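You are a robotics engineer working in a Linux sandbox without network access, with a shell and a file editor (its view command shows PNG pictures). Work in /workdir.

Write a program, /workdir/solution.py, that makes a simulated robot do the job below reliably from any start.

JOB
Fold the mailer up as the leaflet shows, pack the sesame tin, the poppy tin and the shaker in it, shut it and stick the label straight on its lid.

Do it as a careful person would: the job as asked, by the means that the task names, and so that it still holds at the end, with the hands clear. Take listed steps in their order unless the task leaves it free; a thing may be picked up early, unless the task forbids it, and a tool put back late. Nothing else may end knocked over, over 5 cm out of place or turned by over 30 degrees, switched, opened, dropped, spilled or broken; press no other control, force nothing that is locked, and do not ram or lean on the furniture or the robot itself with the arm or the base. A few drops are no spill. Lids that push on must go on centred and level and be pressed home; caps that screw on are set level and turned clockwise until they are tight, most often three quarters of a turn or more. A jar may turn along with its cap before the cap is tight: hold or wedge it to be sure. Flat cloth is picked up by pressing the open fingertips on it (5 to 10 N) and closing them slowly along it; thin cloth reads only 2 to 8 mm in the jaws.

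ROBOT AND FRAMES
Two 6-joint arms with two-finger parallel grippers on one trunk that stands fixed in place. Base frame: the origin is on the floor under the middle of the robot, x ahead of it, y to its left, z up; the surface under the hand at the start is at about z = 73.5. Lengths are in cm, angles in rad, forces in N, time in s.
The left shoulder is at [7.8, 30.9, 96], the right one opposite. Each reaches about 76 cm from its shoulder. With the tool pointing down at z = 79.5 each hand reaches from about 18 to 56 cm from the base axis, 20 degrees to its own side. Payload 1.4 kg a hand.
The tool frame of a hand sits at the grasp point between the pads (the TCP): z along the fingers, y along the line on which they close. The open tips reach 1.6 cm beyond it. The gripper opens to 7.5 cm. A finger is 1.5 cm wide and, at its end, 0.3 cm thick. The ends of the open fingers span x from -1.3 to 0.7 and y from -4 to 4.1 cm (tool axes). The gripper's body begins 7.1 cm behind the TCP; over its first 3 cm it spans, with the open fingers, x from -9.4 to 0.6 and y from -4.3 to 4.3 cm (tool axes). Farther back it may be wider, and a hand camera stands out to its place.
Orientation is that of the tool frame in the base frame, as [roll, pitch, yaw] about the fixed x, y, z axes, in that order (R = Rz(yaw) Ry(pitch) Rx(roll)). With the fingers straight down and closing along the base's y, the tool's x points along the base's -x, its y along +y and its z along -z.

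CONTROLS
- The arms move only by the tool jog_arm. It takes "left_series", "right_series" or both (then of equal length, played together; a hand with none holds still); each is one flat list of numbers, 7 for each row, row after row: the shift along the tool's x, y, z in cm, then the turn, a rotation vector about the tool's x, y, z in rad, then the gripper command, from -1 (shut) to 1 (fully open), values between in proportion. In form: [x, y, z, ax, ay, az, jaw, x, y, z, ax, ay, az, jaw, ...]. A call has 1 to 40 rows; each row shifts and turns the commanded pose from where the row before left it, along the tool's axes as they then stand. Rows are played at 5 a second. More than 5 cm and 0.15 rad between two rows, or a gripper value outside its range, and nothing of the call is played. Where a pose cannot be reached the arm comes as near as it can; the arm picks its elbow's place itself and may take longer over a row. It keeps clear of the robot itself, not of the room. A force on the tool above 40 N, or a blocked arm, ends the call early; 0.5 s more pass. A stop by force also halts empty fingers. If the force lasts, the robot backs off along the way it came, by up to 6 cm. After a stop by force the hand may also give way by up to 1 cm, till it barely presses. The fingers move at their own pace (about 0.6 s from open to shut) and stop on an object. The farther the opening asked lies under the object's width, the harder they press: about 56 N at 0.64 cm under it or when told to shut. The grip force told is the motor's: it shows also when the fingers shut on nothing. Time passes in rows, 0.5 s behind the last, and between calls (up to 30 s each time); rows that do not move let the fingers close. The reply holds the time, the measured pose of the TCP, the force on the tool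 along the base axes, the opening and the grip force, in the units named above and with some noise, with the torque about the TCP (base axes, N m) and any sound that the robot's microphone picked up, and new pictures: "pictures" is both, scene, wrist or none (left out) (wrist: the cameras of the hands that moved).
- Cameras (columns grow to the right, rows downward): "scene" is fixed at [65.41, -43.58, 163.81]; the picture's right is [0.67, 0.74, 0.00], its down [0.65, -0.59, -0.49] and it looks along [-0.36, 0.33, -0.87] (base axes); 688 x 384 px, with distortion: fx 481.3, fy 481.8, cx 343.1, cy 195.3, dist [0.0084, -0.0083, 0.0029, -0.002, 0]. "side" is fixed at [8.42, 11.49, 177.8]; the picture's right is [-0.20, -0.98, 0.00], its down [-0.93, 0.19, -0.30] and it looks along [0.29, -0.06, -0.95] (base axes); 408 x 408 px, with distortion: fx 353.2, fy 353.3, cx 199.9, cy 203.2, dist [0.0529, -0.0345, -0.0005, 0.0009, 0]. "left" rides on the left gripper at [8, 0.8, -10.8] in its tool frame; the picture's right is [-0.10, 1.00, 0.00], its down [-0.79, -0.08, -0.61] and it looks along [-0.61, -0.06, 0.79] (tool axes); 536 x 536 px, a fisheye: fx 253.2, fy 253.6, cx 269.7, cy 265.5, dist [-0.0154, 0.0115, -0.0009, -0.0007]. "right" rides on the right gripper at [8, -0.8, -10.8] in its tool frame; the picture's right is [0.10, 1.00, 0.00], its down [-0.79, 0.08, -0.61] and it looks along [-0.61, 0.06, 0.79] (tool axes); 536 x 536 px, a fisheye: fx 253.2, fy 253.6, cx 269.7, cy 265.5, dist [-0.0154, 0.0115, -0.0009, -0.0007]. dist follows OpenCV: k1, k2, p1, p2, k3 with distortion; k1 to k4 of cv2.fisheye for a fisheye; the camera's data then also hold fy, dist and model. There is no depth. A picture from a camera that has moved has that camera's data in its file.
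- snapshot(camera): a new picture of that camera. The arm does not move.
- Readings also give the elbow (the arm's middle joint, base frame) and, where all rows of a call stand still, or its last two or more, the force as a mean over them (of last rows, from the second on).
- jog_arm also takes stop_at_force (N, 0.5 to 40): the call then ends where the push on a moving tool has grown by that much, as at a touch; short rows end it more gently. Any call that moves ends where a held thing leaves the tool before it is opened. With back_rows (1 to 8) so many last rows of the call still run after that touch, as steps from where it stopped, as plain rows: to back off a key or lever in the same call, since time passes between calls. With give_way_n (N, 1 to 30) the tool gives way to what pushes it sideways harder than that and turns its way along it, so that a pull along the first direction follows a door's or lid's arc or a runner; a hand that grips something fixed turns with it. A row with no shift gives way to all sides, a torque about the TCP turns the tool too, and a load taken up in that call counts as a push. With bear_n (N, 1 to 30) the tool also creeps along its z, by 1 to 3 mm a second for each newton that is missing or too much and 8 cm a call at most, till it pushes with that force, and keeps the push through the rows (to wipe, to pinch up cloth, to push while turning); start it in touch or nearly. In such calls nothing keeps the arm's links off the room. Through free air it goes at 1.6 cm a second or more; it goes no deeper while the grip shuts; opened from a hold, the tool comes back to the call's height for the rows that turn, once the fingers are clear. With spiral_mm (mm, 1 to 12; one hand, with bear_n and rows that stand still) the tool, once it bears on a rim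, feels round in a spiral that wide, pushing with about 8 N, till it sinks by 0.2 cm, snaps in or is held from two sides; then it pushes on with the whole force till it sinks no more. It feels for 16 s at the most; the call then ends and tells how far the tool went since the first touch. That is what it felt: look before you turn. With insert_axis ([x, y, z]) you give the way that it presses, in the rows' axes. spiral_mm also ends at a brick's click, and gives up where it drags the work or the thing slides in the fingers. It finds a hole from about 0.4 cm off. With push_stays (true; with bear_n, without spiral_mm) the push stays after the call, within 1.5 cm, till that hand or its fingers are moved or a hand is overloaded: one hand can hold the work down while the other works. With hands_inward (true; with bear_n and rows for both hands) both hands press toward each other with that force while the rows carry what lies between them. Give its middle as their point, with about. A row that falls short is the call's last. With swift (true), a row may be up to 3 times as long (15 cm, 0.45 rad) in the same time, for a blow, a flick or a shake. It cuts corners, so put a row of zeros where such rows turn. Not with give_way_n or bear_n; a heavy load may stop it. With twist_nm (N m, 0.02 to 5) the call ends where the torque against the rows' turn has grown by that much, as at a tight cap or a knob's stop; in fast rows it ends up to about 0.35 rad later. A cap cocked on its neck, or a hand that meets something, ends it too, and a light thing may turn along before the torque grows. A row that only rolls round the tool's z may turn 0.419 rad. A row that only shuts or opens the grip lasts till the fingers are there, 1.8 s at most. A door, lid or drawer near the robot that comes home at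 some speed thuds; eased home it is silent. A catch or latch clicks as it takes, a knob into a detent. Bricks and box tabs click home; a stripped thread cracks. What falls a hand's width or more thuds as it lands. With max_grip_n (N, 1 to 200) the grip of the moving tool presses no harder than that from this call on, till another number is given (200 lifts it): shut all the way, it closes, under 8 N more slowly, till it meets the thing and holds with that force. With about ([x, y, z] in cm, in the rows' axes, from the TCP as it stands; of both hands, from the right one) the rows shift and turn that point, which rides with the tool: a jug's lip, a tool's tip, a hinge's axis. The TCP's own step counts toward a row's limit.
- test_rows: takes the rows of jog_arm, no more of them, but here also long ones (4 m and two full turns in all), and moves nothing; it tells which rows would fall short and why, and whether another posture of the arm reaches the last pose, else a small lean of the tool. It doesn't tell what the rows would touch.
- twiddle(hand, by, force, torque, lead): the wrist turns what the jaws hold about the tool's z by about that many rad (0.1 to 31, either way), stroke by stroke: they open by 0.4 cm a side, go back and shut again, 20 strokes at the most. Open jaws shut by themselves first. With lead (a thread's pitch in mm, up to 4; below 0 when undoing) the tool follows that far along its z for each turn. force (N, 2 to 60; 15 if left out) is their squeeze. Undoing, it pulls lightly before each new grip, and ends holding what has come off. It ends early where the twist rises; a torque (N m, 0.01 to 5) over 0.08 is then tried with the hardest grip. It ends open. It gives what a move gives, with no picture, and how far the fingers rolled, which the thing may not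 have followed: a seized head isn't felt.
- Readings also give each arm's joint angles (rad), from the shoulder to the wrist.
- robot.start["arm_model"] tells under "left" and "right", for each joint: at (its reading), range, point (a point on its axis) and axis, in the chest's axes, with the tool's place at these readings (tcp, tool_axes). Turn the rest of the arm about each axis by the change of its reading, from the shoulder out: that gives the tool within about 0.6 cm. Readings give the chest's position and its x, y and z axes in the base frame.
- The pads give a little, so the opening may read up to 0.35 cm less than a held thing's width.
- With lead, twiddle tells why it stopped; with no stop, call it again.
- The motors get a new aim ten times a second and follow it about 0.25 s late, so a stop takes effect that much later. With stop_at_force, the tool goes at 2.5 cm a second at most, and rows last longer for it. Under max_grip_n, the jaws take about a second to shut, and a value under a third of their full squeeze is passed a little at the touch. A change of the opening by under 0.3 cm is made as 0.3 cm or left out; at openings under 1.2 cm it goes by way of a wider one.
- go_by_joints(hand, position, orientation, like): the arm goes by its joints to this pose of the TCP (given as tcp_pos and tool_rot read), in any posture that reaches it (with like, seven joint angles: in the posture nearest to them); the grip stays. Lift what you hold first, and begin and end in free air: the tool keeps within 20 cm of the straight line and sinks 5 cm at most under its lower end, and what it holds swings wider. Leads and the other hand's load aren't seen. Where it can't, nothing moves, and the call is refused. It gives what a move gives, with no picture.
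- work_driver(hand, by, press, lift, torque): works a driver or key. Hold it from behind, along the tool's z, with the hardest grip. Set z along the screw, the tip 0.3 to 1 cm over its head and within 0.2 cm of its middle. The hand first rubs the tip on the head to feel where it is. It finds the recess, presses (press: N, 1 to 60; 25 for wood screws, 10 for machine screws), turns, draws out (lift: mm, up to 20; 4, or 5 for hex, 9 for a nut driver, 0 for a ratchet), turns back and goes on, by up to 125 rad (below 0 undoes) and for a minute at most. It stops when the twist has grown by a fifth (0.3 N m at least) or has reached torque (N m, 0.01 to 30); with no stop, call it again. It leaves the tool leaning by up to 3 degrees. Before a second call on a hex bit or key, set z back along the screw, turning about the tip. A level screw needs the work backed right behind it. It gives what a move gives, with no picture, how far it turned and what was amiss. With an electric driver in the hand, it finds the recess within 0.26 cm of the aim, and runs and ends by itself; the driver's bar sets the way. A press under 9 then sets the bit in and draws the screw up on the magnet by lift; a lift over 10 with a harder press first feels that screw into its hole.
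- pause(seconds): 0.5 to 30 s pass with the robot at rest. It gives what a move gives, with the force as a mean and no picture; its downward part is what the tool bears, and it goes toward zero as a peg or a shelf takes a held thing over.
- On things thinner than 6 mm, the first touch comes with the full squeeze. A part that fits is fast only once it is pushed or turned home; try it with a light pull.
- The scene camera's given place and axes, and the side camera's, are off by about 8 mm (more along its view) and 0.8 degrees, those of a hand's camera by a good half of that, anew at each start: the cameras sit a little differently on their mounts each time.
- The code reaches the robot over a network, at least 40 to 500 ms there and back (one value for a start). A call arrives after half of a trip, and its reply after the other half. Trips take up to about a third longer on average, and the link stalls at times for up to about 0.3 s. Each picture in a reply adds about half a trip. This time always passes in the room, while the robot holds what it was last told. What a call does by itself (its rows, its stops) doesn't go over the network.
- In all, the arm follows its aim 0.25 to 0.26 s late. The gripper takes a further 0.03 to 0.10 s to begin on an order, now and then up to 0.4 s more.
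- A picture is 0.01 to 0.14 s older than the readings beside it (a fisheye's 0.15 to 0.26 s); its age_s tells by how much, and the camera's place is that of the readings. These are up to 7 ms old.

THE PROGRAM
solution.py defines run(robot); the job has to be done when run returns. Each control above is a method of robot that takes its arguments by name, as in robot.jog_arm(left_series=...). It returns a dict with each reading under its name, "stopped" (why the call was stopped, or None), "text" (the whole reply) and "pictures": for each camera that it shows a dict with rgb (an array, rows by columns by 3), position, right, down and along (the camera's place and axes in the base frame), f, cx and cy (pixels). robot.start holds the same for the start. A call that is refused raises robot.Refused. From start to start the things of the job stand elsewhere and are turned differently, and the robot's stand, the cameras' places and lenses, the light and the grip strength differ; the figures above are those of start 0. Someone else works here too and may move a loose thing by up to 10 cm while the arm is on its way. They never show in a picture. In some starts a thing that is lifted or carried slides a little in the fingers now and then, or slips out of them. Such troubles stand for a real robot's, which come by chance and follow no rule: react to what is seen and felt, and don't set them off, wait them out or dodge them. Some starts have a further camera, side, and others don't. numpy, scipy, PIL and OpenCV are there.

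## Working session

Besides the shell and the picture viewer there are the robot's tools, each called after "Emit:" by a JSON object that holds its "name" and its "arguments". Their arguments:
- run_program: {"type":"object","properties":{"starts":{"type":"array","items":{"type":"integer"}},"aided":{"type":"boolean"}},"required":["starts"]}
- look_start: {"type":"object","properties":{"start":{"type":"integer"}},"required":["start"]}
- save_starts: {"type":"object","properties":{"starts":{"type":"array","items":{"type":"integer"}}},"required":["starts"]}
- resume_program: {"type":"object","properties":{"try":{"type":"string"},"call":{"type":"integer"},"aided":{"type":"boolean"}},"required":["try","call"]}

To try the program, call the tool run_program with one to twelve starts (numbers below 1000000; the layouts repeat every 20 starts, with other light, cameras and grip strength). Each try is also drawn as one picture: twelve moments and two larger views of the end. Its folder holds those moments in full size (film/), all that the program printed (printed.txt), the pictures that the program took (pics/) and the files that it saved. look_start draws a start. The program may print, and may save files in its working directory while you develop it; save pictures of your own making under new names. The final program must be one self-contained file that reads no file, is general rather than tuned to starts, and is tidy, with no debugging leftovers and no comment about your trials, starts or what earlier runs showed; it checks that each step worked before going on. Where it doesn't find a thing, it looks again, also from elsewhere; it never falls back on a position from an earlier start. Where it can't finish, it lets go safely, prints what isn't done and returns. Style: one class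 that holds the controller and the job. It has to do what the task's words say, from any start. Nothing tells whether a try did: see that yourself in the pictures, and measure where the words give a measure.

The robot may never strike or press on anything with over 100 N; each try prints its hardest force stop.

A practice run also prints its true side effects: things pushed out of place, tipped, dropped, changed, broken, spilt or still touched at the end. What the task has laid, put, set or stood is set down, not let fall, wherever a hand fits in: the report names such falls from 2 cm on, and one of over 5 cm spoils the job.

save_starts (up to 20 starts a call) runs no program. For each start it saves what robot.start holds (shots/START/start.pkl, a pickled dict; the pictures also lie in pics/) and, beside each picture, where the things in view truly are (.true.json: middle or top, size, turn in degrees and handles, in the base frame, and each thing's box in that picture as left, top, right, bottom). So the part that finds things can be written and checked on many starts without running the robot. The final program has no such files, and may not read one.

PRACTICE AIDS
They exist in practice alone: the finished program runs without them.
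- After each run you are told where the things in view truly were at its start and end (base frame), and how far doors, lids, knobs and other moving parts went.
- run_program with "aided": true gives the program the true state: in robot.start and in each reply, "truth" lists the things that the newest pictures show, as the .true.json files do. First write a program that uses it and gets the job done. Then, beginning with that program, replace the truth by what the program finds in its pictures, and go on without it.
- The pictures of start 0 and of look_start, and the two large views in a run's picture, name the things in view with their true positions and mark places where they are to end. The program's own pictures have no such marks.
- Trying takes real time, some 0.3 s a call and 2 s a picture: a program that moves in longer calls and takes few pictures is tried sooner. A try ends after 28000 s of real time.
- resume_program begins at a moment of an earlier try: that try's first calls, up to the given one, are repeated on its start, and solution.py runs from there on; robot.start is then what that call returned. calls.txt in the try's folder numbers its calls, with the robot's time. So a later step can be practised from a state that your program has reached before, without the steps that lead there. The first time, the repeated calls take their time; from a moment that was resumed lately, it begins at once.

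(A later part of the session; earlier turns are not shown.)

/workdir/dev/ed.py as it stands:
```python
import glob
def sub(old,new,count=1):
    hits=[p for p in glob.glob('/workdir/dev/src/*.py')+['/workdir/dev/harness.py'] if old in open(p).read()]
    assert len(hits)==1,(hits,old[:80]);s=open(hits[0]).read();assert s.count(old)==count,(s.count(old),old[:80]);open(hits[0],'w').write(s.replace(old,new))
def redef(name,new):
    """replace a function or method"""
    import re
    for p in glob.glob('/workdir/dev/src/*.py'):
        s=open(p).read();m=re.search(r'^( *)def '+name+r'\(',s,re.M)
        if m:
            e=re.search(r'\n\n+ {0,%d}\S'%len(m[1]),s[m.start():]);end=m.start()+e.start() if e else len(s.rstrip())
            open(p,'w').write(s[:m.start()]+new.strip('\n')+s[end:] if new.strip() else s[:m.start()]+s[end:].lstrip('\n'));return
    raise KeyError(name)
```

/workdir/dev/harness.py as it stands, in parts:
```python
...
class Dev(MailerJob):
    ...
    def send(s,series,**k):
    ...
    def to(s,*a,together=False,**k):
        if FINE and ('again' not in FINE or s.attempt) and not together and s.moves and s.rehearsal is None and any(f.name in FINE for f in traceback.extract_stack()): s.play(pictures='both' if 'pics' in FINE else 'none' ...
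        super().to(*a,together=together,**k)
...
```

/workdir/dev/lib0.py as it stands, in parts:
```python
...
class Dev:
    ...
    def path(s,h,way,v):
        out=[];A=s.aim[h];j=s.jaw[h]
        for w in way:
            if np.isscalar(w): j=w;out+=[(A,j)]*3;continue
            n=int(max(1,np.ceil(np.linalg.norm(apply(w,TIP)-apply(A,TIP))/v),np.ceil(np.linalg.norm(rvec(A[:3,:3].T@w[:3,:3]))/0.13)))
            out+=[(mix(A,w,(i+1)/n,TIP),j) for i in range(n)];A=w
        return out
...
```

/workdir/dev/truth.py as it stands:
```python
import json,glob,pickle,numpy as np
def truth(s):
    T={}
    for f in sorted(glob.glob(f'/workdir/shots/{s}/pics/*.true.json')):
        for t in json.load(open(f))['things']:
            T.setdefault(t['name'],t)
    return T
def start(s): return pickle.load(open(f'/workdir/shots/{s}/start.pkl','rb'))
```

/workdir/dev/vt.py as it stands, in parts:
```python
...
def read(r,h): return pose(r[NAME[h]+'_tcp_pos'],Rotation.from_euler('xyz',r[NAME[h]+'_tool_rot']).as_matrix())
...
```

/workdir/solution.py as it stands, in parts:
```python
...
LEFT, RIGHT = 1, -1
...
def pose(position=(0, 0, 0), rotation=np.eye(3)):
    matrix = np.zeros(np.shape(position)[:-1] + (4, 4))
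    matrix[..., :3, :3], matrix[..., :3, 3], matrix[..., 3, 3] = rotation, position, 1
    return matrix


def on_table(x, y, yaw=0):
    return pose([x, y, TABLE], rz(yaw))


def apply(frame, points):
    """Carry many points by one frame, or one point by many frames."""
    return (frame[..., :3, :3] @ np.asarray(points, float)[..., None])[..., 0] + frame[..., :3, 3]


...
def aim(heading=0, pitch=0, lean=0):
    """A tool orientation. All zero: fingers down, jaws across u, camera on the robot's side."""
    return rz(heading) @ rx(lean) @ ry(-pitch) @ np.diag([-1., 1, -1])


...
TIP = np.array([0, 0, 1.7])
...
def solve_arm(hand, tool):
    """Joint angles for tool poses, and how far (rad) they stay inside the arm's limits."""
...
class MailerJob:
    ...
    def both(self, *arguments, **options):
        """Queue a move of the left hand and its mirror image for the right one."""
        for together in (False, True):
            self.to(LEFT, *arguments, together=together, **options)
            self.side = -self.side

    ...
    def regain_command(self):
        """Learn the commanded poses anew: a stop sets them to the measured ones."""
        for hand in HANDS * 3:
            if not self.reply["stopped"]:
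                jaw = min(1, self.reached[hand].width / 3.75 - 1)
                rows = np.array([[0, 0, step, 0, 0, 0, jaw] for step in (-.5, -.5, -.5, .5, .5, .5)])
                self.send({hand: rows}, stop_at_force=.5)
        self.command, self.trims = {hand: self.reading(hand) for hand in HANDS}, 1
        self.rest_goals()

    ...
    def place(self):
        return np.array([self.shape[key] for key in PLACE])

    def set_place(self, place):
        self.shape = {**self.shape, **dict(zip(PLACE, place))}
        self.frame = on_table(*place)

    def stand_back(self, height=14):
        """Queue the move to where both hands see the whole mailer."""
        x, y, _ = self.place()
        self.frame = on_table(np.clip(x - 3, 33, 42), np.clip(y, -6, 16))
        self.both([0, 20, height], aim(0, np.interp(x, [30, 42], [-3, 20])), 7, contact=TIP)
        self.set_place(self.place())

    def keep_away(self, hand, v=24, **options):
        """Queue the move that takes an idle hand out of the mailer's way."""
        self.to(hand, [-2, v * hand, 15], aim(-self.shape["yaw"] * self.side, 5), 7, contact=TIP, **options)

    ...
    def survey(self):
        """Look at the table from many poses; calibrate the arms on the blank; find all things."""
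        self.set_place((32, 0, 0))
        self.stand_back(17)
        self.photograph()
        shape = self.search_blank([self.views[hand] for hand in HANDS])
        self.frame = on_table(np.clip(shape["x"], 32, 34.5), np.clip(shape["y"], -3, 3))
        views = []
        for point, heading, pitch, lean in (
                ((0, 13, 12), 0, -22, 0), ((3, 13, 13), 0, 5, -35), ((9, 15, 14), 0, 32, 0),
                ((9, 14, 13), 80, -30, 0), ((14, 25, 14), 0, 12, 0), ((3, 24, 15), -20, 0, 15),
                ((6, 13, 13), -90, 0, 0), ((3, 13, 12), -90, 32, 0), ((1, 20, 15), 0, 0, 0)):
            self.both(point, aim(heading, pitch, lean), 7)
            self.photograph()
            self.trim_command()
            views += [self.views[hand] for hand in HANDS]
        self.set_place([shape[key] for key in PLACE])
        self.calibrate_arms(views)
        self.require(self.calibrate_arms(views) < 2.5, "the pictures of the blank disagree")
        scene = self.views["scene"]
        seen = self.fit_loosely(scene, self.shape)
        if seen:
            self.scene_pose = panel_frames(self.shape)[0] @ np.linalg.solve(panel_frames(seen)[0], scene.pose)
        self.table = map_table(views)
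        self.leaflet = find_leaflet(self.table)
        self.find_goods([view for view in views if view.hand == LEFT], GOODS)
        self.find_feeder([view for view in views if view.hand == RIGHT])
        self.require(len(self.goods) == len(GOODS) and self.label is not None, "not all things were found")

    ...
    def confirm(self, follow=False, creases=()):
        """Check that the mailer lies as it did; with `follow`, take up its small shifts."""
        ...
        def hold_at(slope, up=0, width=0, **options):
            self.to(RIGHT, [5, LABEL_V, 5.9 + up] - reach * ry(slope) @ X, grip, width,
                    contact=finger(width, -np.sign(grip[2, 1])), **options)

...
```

```bash
cd /workdir/dev; cat src/a_geometry.py | sed -n 22,280p
```

```text
NAME = {LEFT: "left", RIGHT: "right"}
TABLE = 73.5
ATTEMPTS = 6
FELT, ANY = None, -90               # in place of the least angle that a crease has to show


# ---------------------------------------------------------------- rigid motions

def sin(angle):
    return np.sin(np.radians(angle))


def cos(angle):
    return np.cos(np.radians(angle))


def bearing(vector):
    return np.degrees(np.arctan2(vector[1], vector[0]))


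def spin(axis, radians):
    """Rotation matrices about coordinate axis 0, 1 or 2."""
    matrix = np.zeros(np.shape(radians) + (3, 3))
    i, j = (axis + 1) % 3, (axis + 2) % 3
    matrix[..., axis, axis] = 1
    matrix[..., i, i] = matrix[..., j, j] = np.cos(radians)
    matrix[..., j, i] = np.sin(radians)
    matrix[..., i, j] = -matrix[..., j, i]
    return matrix


def rx(angle):
    return spin(0, np.radians(angle))


def ry(angle):
    return spin(1, np.radians(angle))


def rz(angle):
    return spin(2, np.radians(angle))


def pose(position=(0, 0, 0), rotation=np.eye(3)):
    matrix = np.zeros(np.shape(position)[:-1] + (4, 4))
    matrix[..., :3, :3], matrix[..., :3, 3], matrix[..., 3, 3] = rotation, position, 1
    return matrix


def on_table(x, y, yaw=0):
    return pose([x, y, TABLE], rz(yaw))


def apply(frame, points):
    """Carry many points by one frame, or one point by many frames."""
    return (frame[..., :3, :3] @ np.asarray(points, float)[..., None])[..., 0] + frame[..., :3, 3]


def rotvec(rotation):
    return Rotation.from_matrix(rotation).as_rotvec()


def blend(first, second, share, point=np.zeros(3)):
    """The pose between two others for which `point` travels on a straight line."""
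    turn = rotvec(first[:3, :3].T @ second[:3, :3])
    rotation = first[:3, :3] @ Rotation.from_rotvec(share * turn).as_matrix()
    place = (1 - share) * apply(first, point) + share * apply(second, point)
    return pose(place - rotation @ point, rotation)


def aim(heading=0, pitch=0, lean=0):
    """A tool orientation. All zero: fingers down, jaws across u, camera on the robot's side."""
    return rz(heading) @ rx(lean) @ ry(-pitch) @ np.diag([-1., 1, -1])


# ---------------------------------------------------------------- the arms

TIP = np.array([0, 0, 1.7])
WRIST_TO_TCP = np.array([4.4, 0, 16.63])
FLANGE = np.array([[0, 0, 1.], [0, 1, 0], [-1, 0, 0]])
UPPER_ARM, FOREARM, WRIST_LINK = np.array([0, 0, 26.4]), np.array([24.5, 0, 6]), 7.4
JOINT_RANGE = np.array([[-2.583, -1.535, .035, -1.535, .035, -2.059],
                        [3.019, 2.059, 3.054, 1.535, 3.106, 2.059]])
STIFFNESS = np.array([80, 80, 80, 10, 10, 10.])       # N m per rad of the joint servos
FLEX = np.array([.1, 0, .03, .1, .12, .1])            # unread give, as a share of the servos'
STICTION = np.array([4, 11, 10, 8, 5, 4]) * 1e-3      # lag of a joint behind its command
# What is calibrated in an arm: six joint offsets, six bendings per N m of gravity, the camera's
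# shift and turn, and the tool's shift in the posture HOME, where the readings are nearly right.
ERROR_MEAN = np.r_[0, -.72, 1.38, -1.55, 0, 0, 0, .03, .14, .41, .6, .4, [0] * 6, .45, 0, .5]
ERROR_SPREAD = np.r_[.4, .3, .55, 2.2, 1.5, 3.5, .001, .02, [.1] * 4, .35, .3, .5, [.25] * 3, [.15] * 3]
HOME = np.array([0, .2, 2.16, .7, np.pi / 2, 0])


def shoulder(hand):
    return np.array([6, 30 * hand, 96.])


def links(hand, joints):
    """Origins and orientations of the six links of an arm, and the tool's pose."""
    q = np.moveaxis(joints, -1, 0)
    turns = [spin(2, -hand * q[0])]
    for axis, angle in ((1, q[1]), (1, q[2] - np.pi / 2), (1, q[3]),
                        (2, hand * (q[4] - np.pi / 2)), (0, -hand * q[5])):
        turns.append(turns[-1] @ spin(axis, angle))
    origins = [shoulder(hand) + turns[0] @ np.zeros(3)]
    for turn, link in zip(turns, (2 * X, UPPER_ARM, FOREARM, WRIST_LINK * X, np.zeros(3))):
        origins.append(origins[-1] + turn @ link)
    tool = turns[5] @ FLANGE
    return origins, turns, pose(origins[5] + tool @ WRIST_TO_TCP, tool)


def forward(hand, joints):
    return links(hand, joints)[2]


def solve_arm(hand, tool):
    """Joint angles for tool poses, and how far (rad) they stay inside the arm's limits."""
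    x, y, z = np.moveaxis(apply(tool, -WRIST_TO_TCP) - shoulder(hand), -1, 0)
    swing = np.arctan2(y, x)
    wrist = spin(2, -swing) @ tool[..., :3, :3] @ FLANGE.T
    pitch = np.arctan2(-wrist[..., 2, 0], wrist[..., 0, 0])
    out, up = np.hypot(x, y) - 2 - WRIST_LINK * np.cos(pitch), z + WRIST_LINK * np.sin(pitch)
    upper, fore, span = UPPER_ARM[2], np.linalg.norm(FOREARM), np.hypot(out, up)
    bend = np.arccos(np.clip((span ** 2 - upper ** 2 - fore ** 2) / (2 * upper * fore), -1, 1))
    lift = np.arctan2(out, up) - np.arctan2(fore * np.sin(bend), upper + fore * np.cos(bend))
    elbow = bend + np.arctan2(FOREARM[2], FOREARM[0])
    joints = np.stack([-hand * swing, lift, elbow, pitch - lift - elbow + np.pi / 2,
                       hand * np.arcsin(np.clip(wrist[..., 1, 0], -1, 1)) + np.pi / 2,
                       hand * np.arctan2(wrist[..., 1, 2], wrist[..., 1, 1])], -1)
    room = np.minimum(joints - JOINT_RANGE[0], JOINT_RANGE[1] - joints).min(-1)
    return joints, np.minimum(room, (upper + fore - span - 1.2) / 12)


def torques(hand, origins, turns, point, force):
    """Joint torques (N m) of a force that acts at a point."""
    axes = (-hand * Z, Y, Y, Y, hand * Z, -hand * X)
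    return np.stack([np.sum(np.cross(point - origin, force) * (turn @ axis), -1) / 100
                     for origin, turn, axis in zip(origins, turns, axes)], -1)


def gravity(hand, joints):
    """Joint torques of the arm's own weight."""
    at, turns, _ = links(hand, joints)
    masses = ((1.24, (at[1] + at[2]) / 2), (.85, (at[2] + at[3]) / 2),
              (.46, at[4] + turns[3] @ (3.95 * Z)), (.35, at[4] + turns[4] @ (3.5 * X)),
              (.6, at[4] + turns[5] @ (7.6 * X)))
    return sum(torques(hand, at, turns, centre, -9.81 * mass * Z) * (np.arange(6) <= link)
               for link, (mass, centre) in enumerate(masses, 1))


def joint_error(hand, joints, errors):
    """How far the joints truly stand from their readings."""
    return np.radians(errors[:6] + errors[6:12] * gravity(hand, joints))


def arm_shift(hand, errors):
    """How far a whole arm truly stands from where it is drawn."""
    return (forward(hand, HOME) - forward(hand, HOME + np.radians(errors[:6])))[:3, 3] + errors[18:]


def true_tool(hand, joints, errors):
    return pose(arm_shift(hand, errors)) @ forward(hand, joints + joint_error(hand, joints, errors))


def camera_mount(nominal, errors):
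    """The camera's true pose in the tool's frame."""
    turn = Rotation.from_rotvec(errors[15:18], degrees=True).as_matrix()
    return pose(nominal[:3, 3] + errors[12:15], turn @ nominal[:3, :3])


# ---------------------------------------------------------------- the mailer

CARD = .28                          # thickness
DEPTH, WIDTH = 5.65, 10.83          # half sizes of the base
EAR, WING = 10.48, 9.73             # v of the ears' and the wings' creases
WALL, LID = 5.8, 11.                # lengths of the walls and of the lid
BACK_CREASE = np.array([DEPTH, 0, CARD / 2])
LID_CREASE = BACK_CREASE + WALL * Z


def draw_blank():
    """The flat blank as {panel: (parent, point on its crease, axis that folds it up, outline)}."""
    def mirrored(half):
        return half + [(u, -v) for u, v in half[::-1]]

    def strip(inner, outer, half):
        return [(-half, inner), (half, inner), (half, outer), (-half, outer)]

    ear = [(5.9, EAR), (11.2, EAR), (11.15, 13.4), (9.75, 15.8), (6.1, 15.8)]
    panels = {
        "base": (None, (0, 0), Z, mirrored([(-DEPTH, WIDTH), (DEPTH, WIDTH)])),
        "front": ("base", (-DEPTH, 0), Y,
                  mirrored([(-DEPTH, EAR), (-11.4, EAR), (-11.4, 1.1), (-10.5, .5)])),
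        "back": ("base", (DEPTH, 0), -Y, mirrored([(DEPTH, EAR), (11.45, EAR)])),
        "lid": ("back", (11.45, 0), -Y, mirrored([(11.45, WING), (22.45, WING)])),
        "flap": ("lid", (22.45, 0), -Y,
                 mirrored([(22.45, 9.32), (26.2, 9.2), (27.4, 8.6), (27.86, 7.4)])),
    }
    for side in HANDS:
        for name, parent, crease, outline in (
                ("front ear", "front", EAR, [(-u, v) for u, v in ear]),
                ("back ear", "back", EAR, ear),
                ("outer", "base", WIDTH, strip(WIDTH, 16.62, 5.8)),
                ("top", ("outer", side), 16.62, strip(16.62, 17.32, 5.4)),
                ("inner", ("top", side), 17.32,
                 [(v, u) for u, v in mirrored([(17.32, 5.35), (23, 5.15), (23, 4.1), (23.3, 3.9),
                                               (23.3, 2.1), (23, 1.9)])]),
                ("wing", "lid", WING,
                 [(11.7, WING), (13, 12.3), (16.4, 14.7), (20.1, 14.7), (21.75, WING)])):
            panels[name, side] = (parent, (0, side * crease), side * X,
                                  [(u, side * v) for u, v in outline])
    return panels


def sample_outlines(panels, step=.7):
    """Points along all outlines: their place, direction, panel, and whether they are corners."""
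    samples = []
    for index, (_, _, _, outline) in enumerate(panels.values()):
        corners = np.c_[outline, np.zeros(len(outline))]
        for start, end in zip(corners, np.roll(corners, -1, 0)):
            length = np.linalg.norm(end - start)
            samples += [(start + share * (end - start), (end - start) / length, index, share == 0)
                        for share in np.linspace(0, 1, int(length / step) + 1, endpoint=False)]
    return map(np.array, zip(*samples))


PANELS = draw_blank()
RIM, RIM_DIRECTION, RIM_PANEL, RIM_CORNER = sample_outlines(PANELS)
RIM_STARTS = np.flatnonzero(np.diff(RIM_PANEL)) + 1
PLACE = ("x", "y", "yaw")
# A mailer's shape is a dict of its pose and the angle of each panel's crease. "tilt" lifts the
# base about the back crease and leaves the back wall as it stands.
FLAT = dict.fromkeys(PLACE + ("z", "roll", "tilt") + tuple(PANELS)[1:], 0.)


def panel_frames(shape):
    """For each panel, the motion that takes it from the flat blank's mid-plane into the room."""
    frames = {"base": pose([shape["x"], shape["y"], TABLE + CARD / 2 + shape["z"]], rz(shape["yaw"]))
              @ pose(DEPTH * X, ry(shape["tilt"]) @ rx(shape["roll"])) @ pose(-DEPTH * X)}
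    for name, (parent, (u, v), axis, _) in PANELS.items():
        if parent:
            angle = shape[name] + shape["tilt"] * (name == "back")
            turn = cv2.Rodrigues(axis * np.radians(angle))[0]
            frames[name] = frames[parent] @ pose([u, v, 0] - turn @ [u, v, 0], turn)
    return np.array(list(frames.values()))


def rim_points(shape, eye=None):
    """The outline points in the room; with an eye, on the faces that it sees."""
    frames = panel_frames(shape)
    if eye is not None:
        normals = frames[:, :3, 2]
        facing = np.sign(np.sum((eye - frames[:, :3, 3]) * normals, 1, keepdims=True))
        frames[:, :3, 3] += CARD / 2 * facing * normals
    return apply(frames[RIM_PANEL], RIM)
```

```bash
cd /workdir/dev; cat src/b_vision.py; sed -n 1,140p src/c_finders.py; cat mk.sh
```

```text
# ---------------------------------------------------------------- pictures

def make_view(picture):
    """A picture with its camera and its colours, measured against the blue of the table."""
    axes = Rotation.from_matrix(np.c_[picture["right"], picture["down"], picture["along"]])
    view = SimpleNamespace(
        pose=pose(picture["position"], axes.as_matrix()), dist=np.array(picture["dist"]),
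        focal=np.array([picture["f"], picture["fy"]]), fisheye=picture["model"] == "fisheye",
        centre=np.array([picture["cx"], picture["cy"]]),
        rgb=cv2.GaussianBlur(np.asarray(picture["rgb"], "f4"), (0, 0), .8) + 4)
    red, green, blue = np.moveaxis(np.log(view.rgb), 2, 0)
    magenta, warmth, value = red + blue - 2 * green, red - blue, view.rgb.max(2)
    # The table is the bluest large area, whatever the camera's colour cast.
    plain = (abs(magenta) < .16) & (value > 45) & (value < 245)
    table = plain & (warmth < np.percentile(warmth[plain], 4) + .13)
    usual = [np.median(channel[table]) for channel in (magenta, warmth, value)]
    view.magenta, view.warmth, view.light = magenta - usual[0], warmth - usual[1], value / usual[2]
    off_blue = view.warmth - 1.4 * view.magenta
    grey = (off_blue > .15) & (view.magenta < .25) & ((off_blue < .42) | (view.light < .5))
    hidden = cv2.morphologyEx((grey | (view.light < .25)).astype("u1"), cv2.MORPH_OPEN, disc(2))
    # 1 on card, -1 on what lies behind it, 0 where the robot may be in the way.
    view.card = np.clip((view.magenta - .19) / .12, -1, 1) * (1 - cv2.dilate(hidden, disc(1)))
    view.coarse = cv2.blur(view.card, (3, 3))[1::3, 1::3].copy()
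    return view


def disc(radius):
    return cv2.getStructuringElement(cv2.MORPH_ELLIPSE, (2 * radius + 1,) * 2)


def project(view, points):
    """The pixels at which a camera sees points."""
    x, y, z = np.moveaxis((points - view.pose[:3, 3]) @ view.pose[:3, :3], -1, 0)
    k = view.dist
    if view.fisheye:
        radius = np.hypot(x, y) + 1e-9
        angle = np.minimum(np.arctan2(radius, z), 2)
        gain = angle * np.polyval([*k[3::-1], 1], angle ** 2) / radius
        x, y = x * gain, y * gain
    else:
        x, y = x / z, y / z
        square = x * x + y * y
        gain = np.polyval([k[4], k[1], k[0], 1], square) + 2 * k[2] * y + 2 * k[3] * x
        x, y = x * gain + k[3] * square, y * gain + k[2] * square
    return np.stack([x, y], -1) * view.focal + view.centre


def pick(image, pixels):
    """An image's values on a 2-D array of pixels; zero outside of it."""
    return cv2.remap(np.asarray(image, "f4"), pixels.astype("f4"), None, cv2.INTER_LINEAR)


def silhouette(pixels, size):
    """The mask that the panels cover, given the pixels of their outline points."""
    mask = np.zeros(size, "u1")
    for outline in np.split(np.rint(pixels * 16).astype("i4"), RIM_STARTS):
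        cv2.fillPoly(mask, [outline], 1, shift=4)
    return mask


def coverage(views, shape):
    """How many coarse pixels of card a shape covers, less those of background."""
    points = rim_points(shape)
    return sum(np.vdot(view.coarse, silhouette((project(view, points) - 1) / 3, view.coarse.shape))
               for view in views)


def search_shape(views, shape, spread):
    """Coarse fit: change the values named in `spread` till the model covers the card best."""
    def score(trial):
        return coverage(views, trial) - 2 * sum(((trial[key] - shape[key]) / spread[key]) ** 2
                                                for key in spread)

    best, top = shape, score(shape)
    for stride in (2, 1, .5, .25, .12):
        improved = True
        while improved:
            improved = False
            for key in spread:
                for sign in (1, -1):
                    trial = {**best, key: best[key] + sign * stride * spread[key]}
                    value = score(trial)
                    if value > top + 1:
                        best, top, improved = trial, value, True
                        break
    return best


def match_outline(view, shape, reach):
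    """Find the card's edge within `reach` pixels of the model's silhouette.

    Gives the matched outline points, their outward normals in the picture, the offsets along
    these, and how many points could have been matched.
    """
    points = rim_points(shape, view.pose[:3, 3])
    pixels = project(view, points)
    along = np.einsum("nij,nj->ni", panel_frames(shape)[RIM_PANEL, :3, :3], RIM_DIRECTION)
    normals = (project(view, points + .01 * along) - pixels) @ [[0, 1], [-1, 0]]
    normals /= np.linalg.norm(normals, axis=1, keepdims=True) + 1e-12
    cover = pick(silhouette(pixels, view.card.shape),
                 pixels[:, None] + np.array([-4, -2, 2, 4])[:, None] * normals[:, None])
    outward = cover @ [.5, .5, -.5, -.5]
    normals *= np.sign(outward)[:, None]
    steps = np.arange(-reach - 3, reach + 4)
    lines = pick(view.card, pixels[:, None] + steps[:, None] * normals[:, None])
    split = np.argmax((np.cumsum(lines, 1) - .05 * abs(steps))[:, 2:-3], 1) + 2
    near = np.take_along_axis(lines, split[:, None] + np.arange(-2, 4), 1)
    across = steps[split, None] + np.arange(-5, 5)
    tint = pick(view.rgb, pixels[:, None] + across[..., None] * normals[:, None]) @ [1, -2, 1]
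    inside, outside = tint[:, :2].mean(1), tint[:, -2:].mean(1)
    filled = (tint[:, 2:-2].mean(1) - outside) / np.maximum(inside - outside, 5)
    offsets = steps[split] - 3.5 + 6 * np.clip(filled, 0, 1)
    visible = (abs(outward) > .9) & ~RIM_CORNER
    found = visible & (near[:, :2].mean(1) > .5) & (near[:, 4:].mean(1) < -.5)
    open_to_view = visible & (lines[:, reach:reach + 7] != 0).all(1)
    return np.flatnonzero(found), normals[found], offsets[found], np.sum(open_to_view | found)


def refine_shape(views, shape, spread, expected):
    """Fine fit of the values named in `spread` to the card's edges.

    Gives the shape, the uncertainty of each value, and the number and share of outline points
    that agree with the pictures.
    """
    keys = list(spread)
    prior = np.array([spread[key] ** -2. for key in keys])
    for reach in (16, 12, 8, 6, 4, 4, 3, 3):
        normal = np.diag(prior)
        pull = prior * [expected[key] - shape[key] for key in keys]
        points = rim_points(shape)
        moved = np.array([rim_points({**shape, key: shape[key] + .01}) for key in keys])
        agreeing = total = 0
        for view in views:
            index, normals, offsets, count = match_outline(view, shape, reach)
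            slope = np.sum((project(view, moved[:, index]) - project(view, points[index]))
                           * normals, 2) / .01
            weight = .2 / (1 + (offsets / (reach / 3)) ** 2)
            normal += slope * weight @ slope.T
            pull += slope * weight @ offsets
            agreeing, total = agreeing + len(index), total + count
        change = np.linalg.solve(normal, pull)
        shape = {**shape, **{key: shape[key] + step for key, step in zip(keys, change)}}
    doubt = dict(zip(keys, np.sqrt(np.diag(np.linalg.inv(normal)))))
    return SimpleNamespace(shape=shape, doubt=doubt, points=agreeing, share=agreeing / max(total, 1))


# ---------------------------------------------------------------- the other things

# Diameter, height, place across the box (v), and the height and colour of the band that marks it.
GOODS = {
    "sesame tin": (5.4, 2.4, -5.7, 2.15, lambda view: (view.magenta < -.2) & (view.warmth > .65)),
    "poppy tin": (5.4, 2.4, .4, 2.15, lambda view: (view.warmth < -.22) & (view.light > .25)),
    "shaker": (4.4, 3.4, 6., 1.6, lambda view: (view.magenta < -.45) & (view.warmth < .2)),
}
GRIP_HEIGHT, CARRY_HEIGHT = 2.45, 10.3
PITCHES = (0, 10, 20, 30, 38, 45, 51)       # the flatter a hand, the farther it reaches
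LABEL = np.array([4.5, 3.])                 # half length and half width
LABEL_V = -2.3                              # where the leaflet shows it on the lid
FEEDER = np.array([[-2.1, -6, -1], [9.7, 6, 7.5]])      # corners, from below the label's middle
LEAFLET_HALF, LEAFLET_LEAN = 21, 30
WORK_AREA, MAP_STEP = (10, 88, -58, 66), .5


def plane(area, height, step):
    """A grid of points over (x from, x to, y from, y to), at a height above the table."""
    x, y = np.arange(area[0], area[1], step), np.arange(area[2], area[3], step)
    return np.stack(np.broadcast_arrays(x[:, None], y[None], TABLE + height), -1)


def around(place, reach):
    return place[0] - reach, place[0] + reach, place[1] - reach, place[1] + reach


def roundness(view, grid, diameter, step):
    """For each point of a level grid, how well (0 to 1) a circle around it shows."""
    along_x, along_y = np.gradient(np.log(pick(view.rgb, project(view, grid)) + 10), step, axis=(0, 1))
    edges = np.sum((along_x + 1j * along_y) ** 2, 2)
    edges /= abs(edges) + .1
    span = np.arange(-int(3.2 / step), int(3.2 / step) + 1) * step
    offset = span[:, None] + 1j * span[None]
    ring = np.exp(-((abs(offset) - diameter / 2 + .15) / .25) ** 2 + 2j * np.angle(offset))
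    ring /= abs(ring).sum()
    return sum(cv2.filter2D(part(edges), -1, part(ring)) for part in (np.real, np.imag))


def find_container(view, name, area, step=.2):
    """A standing tin or shaker, by its coloured band and its rims, as (how well it shows, x, y)."""
    diameter, height, _, band, marked = GOODS[name]
    top = plane(area, height, step)
    score = roundness(view, top, diameter, step) + .7 * roundness(view, top - height * Z, diameter, step)
    likely = np.unravel_index(np.argsort(-score, axis=None)[:5000], score.shape)
    spots = top[likely]
    facing = bearing((view.pose[:3, 3] - spots).T)[:, None] + np.arange(-60, 61, 20)
    side = spots[:, None] + diameter / 2 * rz(facing) @ X + (band - height) * Z
    side = np.hstack([side - .3 * Z, side + .3 * Z])
    score = score[likely] * (pick(marked(view), project(view, side)).mean(1) > .4)
    return score.max(), *spots[score.argmax(), :2]


def find_label(view, area, height, step=.1):
    """The label lying level at a height, as (misfit in cm, x, y, heading), or None."""
    grid = plane(area, height, step)
    white = (view.light > 1) & (view.warmth > .14) & (abs(view.magenta) < .15)
    mask = (pick(white, project(view, grid)) > .5).astype("u1")
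    # Closing fills in the print; opening takes off the feeder's bright bar.
    mask = cv2.morphologyEx(cv2.morphologyEx(mask, cv2.MORPH_CLOSE, disc(8)), cv2.MORPH_OPEN, disc(6))
    found = []
    for contour in cv2.findContours(mask, cv2.RETR_EXTERNAL, cv2.CHAIN_APPROX_NONE)[0]:
        if 38 < cv2.contourArea(contour) * step ** 2 < 75:
            rim = grid[contour[:, 0, 1], contour[:, 0, 0], :2]

            def misfit(guess):
                local = (rim - guess[:2]) @ rz(guess[2])[:2, :2]
                return (abs(local) - LABEL).max(1) - .3 * np.tanh(guess[3])

            for heading in (-60, 0, 60):
                fit = least_squares(misfit, [*rim.mean(0), heading, 0], loss="cauchy", f_scale=.15)
                found.append((np.percentile(abs(fit.fun), 75), *fit.x[:2], (fit.x[2] + 90) % 180 - 90))
    return min(found) if found and min(found)[0] < .3 else None


def feeder_light(view, label):
    """How bright it is where the feeder's top would show around a label's frame."""
    top = [[(u, v, FEEDER[1, 2]) for v in (-3, -1, 1, 3)] for u in (5.3, 6, 6.7)]
    return np.median(pick(view.light, project(view, apply(label, top))))


def label_reach(view, frame):
    """How far a label hangs out along a frame's x axis: to where card shows behind it."""
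    reach = np.arange(5, 10.5, .1)
    points = reach[:, None, None] * X + np.linspace(-1.5, 1, 6)[:, None] * Y
    return reach[np.argmax(pick(view.card, project(view, apply(frame, points))).mean(1) > 0)]


def map_table(views):
    """A map of the work area that tells where bare table (or flat card) was seen."""
    grid = plane(WORK_AREA, 0, MAP_STEP)
    return sum(pick((abs(view.warmth - 1.4 * view.magenta) < .14) & (view.light > .5),
                    project(view, grid)) for view in views) > 1.5


def is_bare(table, points):
    """The map's values at a 2-D array of points."""
    return pick(table, (points[..., 1::-1] - WORK_AREA[2::-2]) / MAP_STEP)


def find_leaflet(table):
    """The frame at the middle of the leaflet's foot: where bare table ends over its width."""
    foot = np.linspace(-LEAFLET_HALF, LEAFLET_HALF, 43)[:, None] * Y
    beside = np.array([[u, v * (LEAFLET_HALF + 1), 0] for u in range(1, 8) for v in (-1, 1)])
    frames = np.array([on_table(x, y, yaw) for x in np.arange(50, 80, .7)
                       for y in range(-30, 31, 2) for yaw in range(-14, 15, 2)])

    def share(points):
        return is_bare(table, apply(frames[:, None], points)).mean(1)

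    return frames[np.argmax(share(foot - .7 * X) - share(foot + .7 * X) + .5 * share(beside))]


def calibrate(shots, shape):
    """Fit both arms' errors and the blank's place to wrist pictures of the flat blank.

    A shot holds a view and outline points of the blank, with the pixels and normals of the
    edges on which they show. Gives the errors, the place and each shot's misfit.
    """
    def unpack(values):
        return ({hand: ERROR_MEAN + ERROR_SPREAD * part
                 for hand, part in zip(HANDS, np.split(values[3:], 2))}, on_table(*values[:3]))

    def misfits(values):
        errors, blank = unpack(values)
        place_cameras([shot.view for shot in shots], errors)
        return np.array([np.sum((project(shot.view, apply(blank, shot.points)) - shot.pixels) * shot.normals, 1)
                         for shot in shots])

    values = np.r_[[shape[key] for key in PLACE], np.zeros(2 * len(ERROR_MEAN))]
    weights = 1
    for _ in range(3):
        values = least_squares(lambda trial: np.r_[(.4 * weights * misfits(trial)).ravel(), trial[3:]],
                               values, method="lm", xtol=1e-4).x
        offsets = misfits(values)
        misfit = np.sqrt(np.mean(offsets ** 2, 1))
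        weights = 1 / (1 + (np.maximum(abs(offsets), misfit[:, None]) / (3 * np.median(misfit))) ** 2)
    return unpack(values)[0], values[:3], misfit


#!/bin/bash
# mk.sh [run:call:until ...] : build the practice solution.py (resume blobs chosen by robot time);  mk.sh final : the plain one
cd /workdir/dev; cat src/*.py > ../solution.py; [ "$1" = final ] && exit
cat harness.py >> ../solution.py
python3 - "$@" >> ../solution.py <<'P'
import pickle,base64,glob,zlib,sys,re
for a in sys.argv[1:]:
    if '=' in a: print(a);continue
    r,c,u=a.split(':');d=glob.glob(f'../runs/{r}*')[0]
    t=int(re.search(rf'call {c} t (\d+)',open(d+'/log.txt').read())[1])
    print(f'RESUME[{t}]=({u},',base64.b64encode(zlib.compress(pickle.load(open(d+'/mem.pkl','rb'))[int(c)])),')')
P
python3 -m py_compile ../solution.py
```

```bash
cd /workdir/dev; grep -n "doubt" src/*.py harness.py dry2.py sh.py; python3 -m pyflakes --version; python3 -m pycodestyle --version; cat harness.py | head -120
```

```text
src/b_vision.py:143:    doubt = dict(zip(keys, np.sqrt(np.diag(np.linalg.inv(normal)))))
src/b_vision.py:144:    return SimpleNamespace(shape=shape, doubt=doubt, points=agreeing, share=agreeing / max(total, 1))
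harness.py:38:        s.log('  SEE',f.points,round(f.share,2),p,*(['err',p-s.tr['M'][:3]] if 'M' in s.fresh else []),*[f"{SH.get(k,k)}={f.shape[k]:.0f}~{f.doubt[k]:.0f}/{s.tr.get(SH.get(k),'')}{'' if SH.get(k) in s.fresh else '?'}" for k in spread if spread[k]>5 or abs(f.shape[k]-s.shape[k])>5]);return f


# ======== practice harness ========
import pickle,time,traceback,base64,zlib
np.set_printoptions(precision=1,suppress=True,linewidth=220)
TN={'front':'front wall','back':'back wall','lid':'lid','flap':'tuck flap',**{(k,s):NAME[s]+' '+n for s in HANDS for k,n in(('front ear',)*2,('back ear',)*2,('outer','outer wall'),('top','wall top'),('inner','inner wall'),('wing','lid wing'))}}
SH={k:''.join(w[0] for w in n.split()).upper() for k,n in TN.items()}
class Dev(MailerJob):
    def __init__(s,robot):
        super().__init__(robot);s.n=0;s.k=0;s.tr={};s._f=open('log.txt','w');s._keep=[];s._calls=[];s._mem={};s._t=time.time()
        s.note(robot.start)
    def log(s,*a): print(*a,file=s._f,flush=True)
    def note(s,r):
        A={}
        for t in r.get('truth') or []:
            if t['name']=='mailer': A['M']=(*t['centre'][:2],(t['yaw']+270)%360-180,t['tilt'])
            elif 'now' in t: A[''.join(w[0] for w in t['name'].split()[1:]).upper()]=int(round(t['now']))
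            elif 'centre' in t: A[t['name'].replace(' ','')[:6]]=(*t['centre'],*([t['yaw']+90] if 'label' in t['name'] else []),t['tilt'])
        o=[f'{k}={v}'.replace(' ','').replace('.0,',',').replace('.0)',')') for k,v in sorted(A.items()) if np.max(abs(np.subtract(s.tr.get('_'+k,0),v)))>(1.5 if np.isscalar(v) else .15) and not s.tr.update({'_'+k:v})];s.tr.update(A);s.fresh=set(A);return o
    def send(s,series,**k):
        super().send(series,**k);s.n+=1;r=s.reply
        tag=[f.name for f in traceback.extract_stack() if f.name not in('send','play','photograph')][-1]
        extra=[l.replace('out of reach, approached as far as the arm can','SHORT')[:110] for l in r['text'].split('\n') if l and not l.startswith(('left_','right_','chest','time','stops so')) and 'allow' not in l]
        o=[]
        if r['stopped']: extra+=[str(r[NAME[h]+'_wrist_force']) for h in series]
        for h in series:
            g=s.reached[h];I=np.linalg.inv(s.frame);p=apply(I@s.true_pose(h),g.contact);o+=[NAME[h][0],p,'e',p-apply(I@g.tool,g.contact),'w',round(r[NAME[h]+'_width'],1)]
        s._calls.append({h:(s.command[h],s.reading(h),s.lag[h],s.reached[h].force,r[NAME[h]+'_width']) for h in series})
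        s.log(s.n,tag,*(['!!']+extra if extra else []),*o,*s.note(r))
    def to(s,*a,together=False,**k):
        if FINE and ('again' not in FINE or s.attempt) and not together and s.moves and s.rehearsal is None and any(f.name in FINE for f in traceback.extract_stack()): s.play(pictures='both' if 'pics' in FINE else 'none')
        super().to(*a,together=together,**k)
    def photograph(s):
        super().photograph()
        if s.rehearsal is None: s._keep.append(dict(n=s.n,shape=dict(s.shape),tr=dict(s.tr),fresh=s.fresh,pose={k:v.pose for k,v in s.views.items()},cmd=dict(s.command),reply={**s.reply,'pictures':{k:{**p,'rgb':cv2.imencode('.jpg',p['rgb'],[1,97])[1]} for k,p in s.reply['pictures'].items()}}))
    def measure(s,spread,guesses=({},)):
        f=super().measure(spread,guesses);s._keep[-1].update(fit=f.shape,spread=spread,guesses=guesses);p=np.array([f.shape[k] for k in PLACE])
        s.log('  SEE',f.points,round(f.share,2),p,*(['err',p-s.tr['M'][:3]] if 'M' in s.fresh else []),*[f"{SH.get(k,k)}={f.shape[k]:.0f}~{f.doubt[k]:.0f}/{s.tr.get(SH.get(k),'')}{'' if SH.get(k) in s.fresh else '?'}" for k in spread if spread[k]>5 or abs(f.shape[k]-s.shape[k])>5]);return f
    def best_place(s,script,usual):
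        c,p=super().best_place(script,usual);s.log('  PLACE',p,round(c,1),np.minimum(9,s.margins(script,on_table(*p)@np.linalg.inv(script.frame))[0]));return c,p
    def survey(s):
        super().survey();s.log('  CAL',s.errors[1],s.errors[-1]);s.log('  FOUND',s.place(),*s.goods.values(),s.label,s.leaflet[:2,3],round(bearing(s.leaflet[:,0])),s.scene_pose is not None,'TRUE',*[s.tr.get(k,())[:n] for k,n in(('M',3),('sesame',2),('poppyt',2),('shaker',2),('label',4))])
    def find_feeder(s,views):
        r=super().find_feeder(views)
        if r and len(views)==1: s.log('  SEE label',s.label,s.tr.get('label'))
        return r
    def take_label(s,grip):
        super().take_label(grip)
        if s.rehearsal is None and 'label' in s.tr:
            s.log('  REACH',apply(np.linalg.inv(pose(apply(s.true_pose(RIGHT),TIP),s.frame[:3,:3]@ry(s.tr['label'][4]))),s.tr['label'][:3]),s.tr['label'][3:],grip[:,2]*10)
            if UNTIL==15.5: raise SystemExit
    def label_is_on(s):
        s.log('  SEE label',*[np.array(find_label(s.views[h],around(s.place(),14),WALL)) for h in HANDS],s.tr.get('label'));return super().label_is_on()
    def guarded(s,what,action,*a):
        if s.attempt and action==s.make_room and s.n not in s._mem:
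            s._mem[s.n]=pickle.dumps({**{k:v for k,v in s.__dict__.items() if k[0]!='_' and k not in('robot','reply','views')},'side':1});s.log('  AGAIN call',s.n,'t',round(s.reply['time']))
        def act(*a):
            try: action(*a);s.play()
            except RuntimeError as e: s.log('  FAIL',what,e);raise
        return super().guarded(what,act,*a)
    def run(s):
        try:
            S=s.steps()
            while s.k<min(len(S),UNTIL):
                what,step=S[s.k];s._mem[s.n]=pickle.dumps({k:v for k,v in s.__dict__.items() if k[0]!='_' and k not in('robot','reply','views')})
                s.log('==',s.k,what,'call',s.n,'t',round(s.reply['time']),round(time.time()-s._t));step();s.k+=1
            s.log('== END',s.n,round(s.reply['time']),round(time.time()-s._t))
        except (RuntimeError,SystemExit) as e: s.log('== GAVE UP',e)
        except Exception: s.log('== CRASH',traceback.format_exc()[-1500:])
        finally: pickle.dump(s._calls,open('calls.pkl','wb'));pickle.dump(s._keep,open('keep.pkl','wb'));pickle.dump(s._mem,open('mem.pkl','wb'))
def run(robot):
    d=Dev(robot)
    global UNTIL
    if RESUME and robot.start['time']>5:
        UNTIL,b=RESUME[min(RESUME,key=lambda t:abs(t-robot.start['time']))];d.__dict__.update(pickle.loads(zlib.decompress(base64.b64decode(b))))
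    d.run()
RESUME={};UNTIL=99;FINE=()
python3.13: No module named pyflakes
python3.13: No module named pycodestyle
```

```bash
cd /workdir/dev; cat > p.py <<'EOF'
from ed import *
sub('''    doubt = dict(zip(keys, np.sqrt(np.diag(np.linalg.inv(normal)))))
    return SimpleNamespace(shape=shape, doubt=doubt, points=agreeing, share=agreeing / max(total, 1))
''','''    return SimpleNamespace(shape=shape, points=agreeing, share=agreeing / max(total, 1))
''')
sub('''    Gives the shape, the uncertainty of each value, and the number and share of outline points
    that agree with the pictures.
''','''    Gives the shape, and the number and share of outline points that agree with the pictures.
''')
sub('''                self.send({hand: rows}, stop_at_force=.5)
''','''                with suppress(self.robot.Refused):
                    self.send({hand: rows}, stop_at_force=.5)
''')
sub('''            self.both(point, aim(heading, pitch, lean), 7)
''','''            self.both(point + self.attempt % 3 * (Y + 1.5 * Z), aim(heading, pitch, lean), 7)
''')
sub('''        self.set_place(self.place())
        hold_at(51, 3)
        self.to(LEFT, [9, 7, 18], aim(-115, 45), 0, contact=TIP, together=True)
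        self.confirm(follow=True)
''','''        def approach():
            self.set_place(self.place())
            hold_at(51, 3)
            self.to(LEFT, [9, 7, 18], aim(-115, 45), 0, contact=TIP, together=True)
            self.confirm(follow=True)

        try:
            approach()
        except RuntimeError:        # to let go would lose the label, so a moved box is followed
            approach()
''')
EOF
python3 p.py; sed -i 's/~{f.doubt\[k\]:.0f}//' harness.py; ./mk.sh final; cd ..; cat > /tmp/chk.py <<'EOF'
import ast,re,sys,collections
src=open('/workdir/solution.py').read()
t=ast.parse(src)
names=collections.Counter(re.findall(r'[A-Za-z_][A-Za-z_0-9]*',src))
for n in ast.walk(t):
    if isinstance(n,(ast.FunctionDef,ast.ClassDef)) and names[n.name]<2: print('unused def',n.name)
    if isinstance(n,(ast.Import,ast.ImportFrom)):
        for a in n.names:
            if names[a.asname or a.name]<2: print('unused import',a.name)
for n in t.body:
    if isinstance(n,ast.Assign):
        for x in ast.walk(n.targets[0]):
            if isinstance(x,ast.Name) and names[x.id]<2: print('unused const',x.id)
for f in ast.walk(t):
    if isinstance(f,ast.FunctionDef):
        st={x.id for x in ast.walk(f) if isinstance(x,ast.Name) and isinstance(x.ctx,ast.Store)}|{a.arg for a in f.args.args}
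        ld={x.id for x in ast.walk(f) if isinstance(x,ast.Name) and isinstance(x.ctx,ast.Load)}
        for v in st-ld-{'_','self'}: print('unused local',f.name,v)
L=src.split('\n');print(len(L),'lines; longest',sorted(map(len,L))[-8:], sum(len(l)>110 for l in L))
sys.path.insert(0,'/workdir');from solution import *
for a in (0,1,2):
  for x in (32,34.5):
    for y in (-3,3):
        o=[]
        for point, heading, pitch, lean in (((0, 13, 12), 0, -22, 0), ((3, 13, 13), 0, 5, -35), ((9, 15, 14), 0, 32, 0),((9, 14, 13), 80, -30, 0), ((14, 25, 14), 0, 12, 0), ((3, 24, 15), -20, 0, 15),((6, 13, 13), -90, 0, 0), ((3, 13, 12), -90, 32, 0), ((1, 20, 15), 0, 0, 0)):
            R=aim(heading,pitch,lean);p=apply(on_table(x,y),point+a*(Y+1.5*Z))
            o.append(round(float(solve_arm(1,pose(p-R@TIP,R))[1]),2))
        print(a,x,y,o)
EOF
python3 /tmp/chk.py
```

```text
unused def __init__
2116 lines; longest [110, 110, 111, 111, 112, 113, 114, 114] 6
0 32 -3 [0.15, 0.98, 1.05, 0.5, 0.62, 0.47, 0.46, 0.93, 0.49]
0 32 3 [0.2, 0.9, 0.92, 0.57, 0.64, 0.54, 0.52, 0.8, 0.5]
0 34.5 -3 [0.07, 0.97, 1.09, 0.51, 0.54, 0.45, 0.41, 0.89, 0.45]
0 34.5 3 [0.13, 0.86, 1.02, 0.51, 0.59, 0.52, 0.48, 0.78, 0.48]
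1 32 -3 [0.11, 0.94, 1.05, 0.53, 0.57, 0.43, 0.41, 0.86, 0.43]
1 32 3 [0.16, 0.82, 0.94, 0.5, 0.59, 0.5, 0.47, 0.76, 0.45]
1 34.5 -3 [0.03, 0.9, 1.04, 0.54, 0.51, 0.4, 0.37, 0.82, 0.4]
1 34.5 3 [0.09, 0.79, 1.04, 0.45, 0.53, 0.48, 0.43, 0.73, 0.42]
2 32 -3 [0.07, 0.86, 1.0, 0.53, 0.52, 0.38, 0.37, 0.78, 0.38]
2 32 3 [0.11, 0.73, 0.97, 0.43, 0.53, 0.45, 0.42, 0.68, 0.39]
2 34.5 -3 [-0.0, 0.83, 0.99, 0.47, 0.46, 0.36, 0.33, 0.75, 0.35]
2 34.5 3 [0.05, 0.71, 1.04, 0.38, 0.48, 0.43, 0.39, 0.65, 0.37]
```

```bash
cd /workdir/dev; cat > p.py <<'EOF'
from ed import *
sub('''point + self.attempt % 3 * (Y + 1.5 * Z)''','''point + self.attempt % 3 * (Y + Z - X)''')
EOF
python3 p.py; ./mk.sh final; sed -i 's/(Y+1.5\*Z)/(Y+Z-X)/' /tmp/chk.py; python3 /tmp/chk.py | cut -c1-60 | tail -8; awk 'length>110{print FILENAME": "FNR": "$0}' src/*.py; ./mk.sh; cp -r src src_084
```

```text
1 32 -3 [0.16, 0.97, 1.01, 0.52, 0.61, 0.45, 0.45, 0.89, 0.4
1 32 3 [0.2, 0.85, 0.89, 0.54, 0.62, 0.52, 0.5, 0.78, 0.48]
1 34.5 -3 [0.08, 0.94, 1.06, 0.54, 0.56, 0.43, 0.41, 0.86, 0
1 34.5 3 [0.13, 0.82, 0.98, 0.49, 0.58, 0.5, 0.47, 0.75, 0.4
2 32 -3 [0.16, 0.93, 0.98, 0.55, 0.59, 0.43, 0.44, 0.85, 0.4
2 32 3 [0.19, 0.79, 0.87, 0.5, 0.6, 0.5, 0.48, 0.73, 0.44]
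2 34.5 -3 [0.09, 0.89, 1.04, 0.55, 0.55, 0.42, 0.4, 0.82, 0.
2 34.5 3 [0.13, 0.77, 0.96, 0.46, 0.56, 0.48, 0.45, 0.71, 0.
src/c_finders.py: 127:         return np.array([np.sum((project(shot.view, apply(blank, shot.points)) - shot.pixels) * shot.normals, 1)
src/d_control.py: 224:                 self.command[hand] = blend(self.command[hand], settled, .8 if gap > .7 else 1 / (self.trims + 1))
src/d_control.py: 244:             aside = [max(x, 28), y + hand * np.clip(18 - hand * (y - self.shape["y"]), 0, 14), max(z, TABLE + 13)]
src/e_job.py: 179:                 self.to(LEFT, crease + reach * turn @ Y, force=turn @ [0, push * (.3 * share - 1), .7 + share])
src/e_job.py: 210:         self.to(LEFT, apply(hinge(BACK_CREASE, ry(-start)), spot) + [-1, 0, 9], aim(0, start - 5), 4, contact=TIP)
src/e_job.py: 284:             self.to(RIGHT, crease + ry(angle) @ [-radius, v, 0], ry(angle - 90) @ grip, contact=TIP, **options)
```

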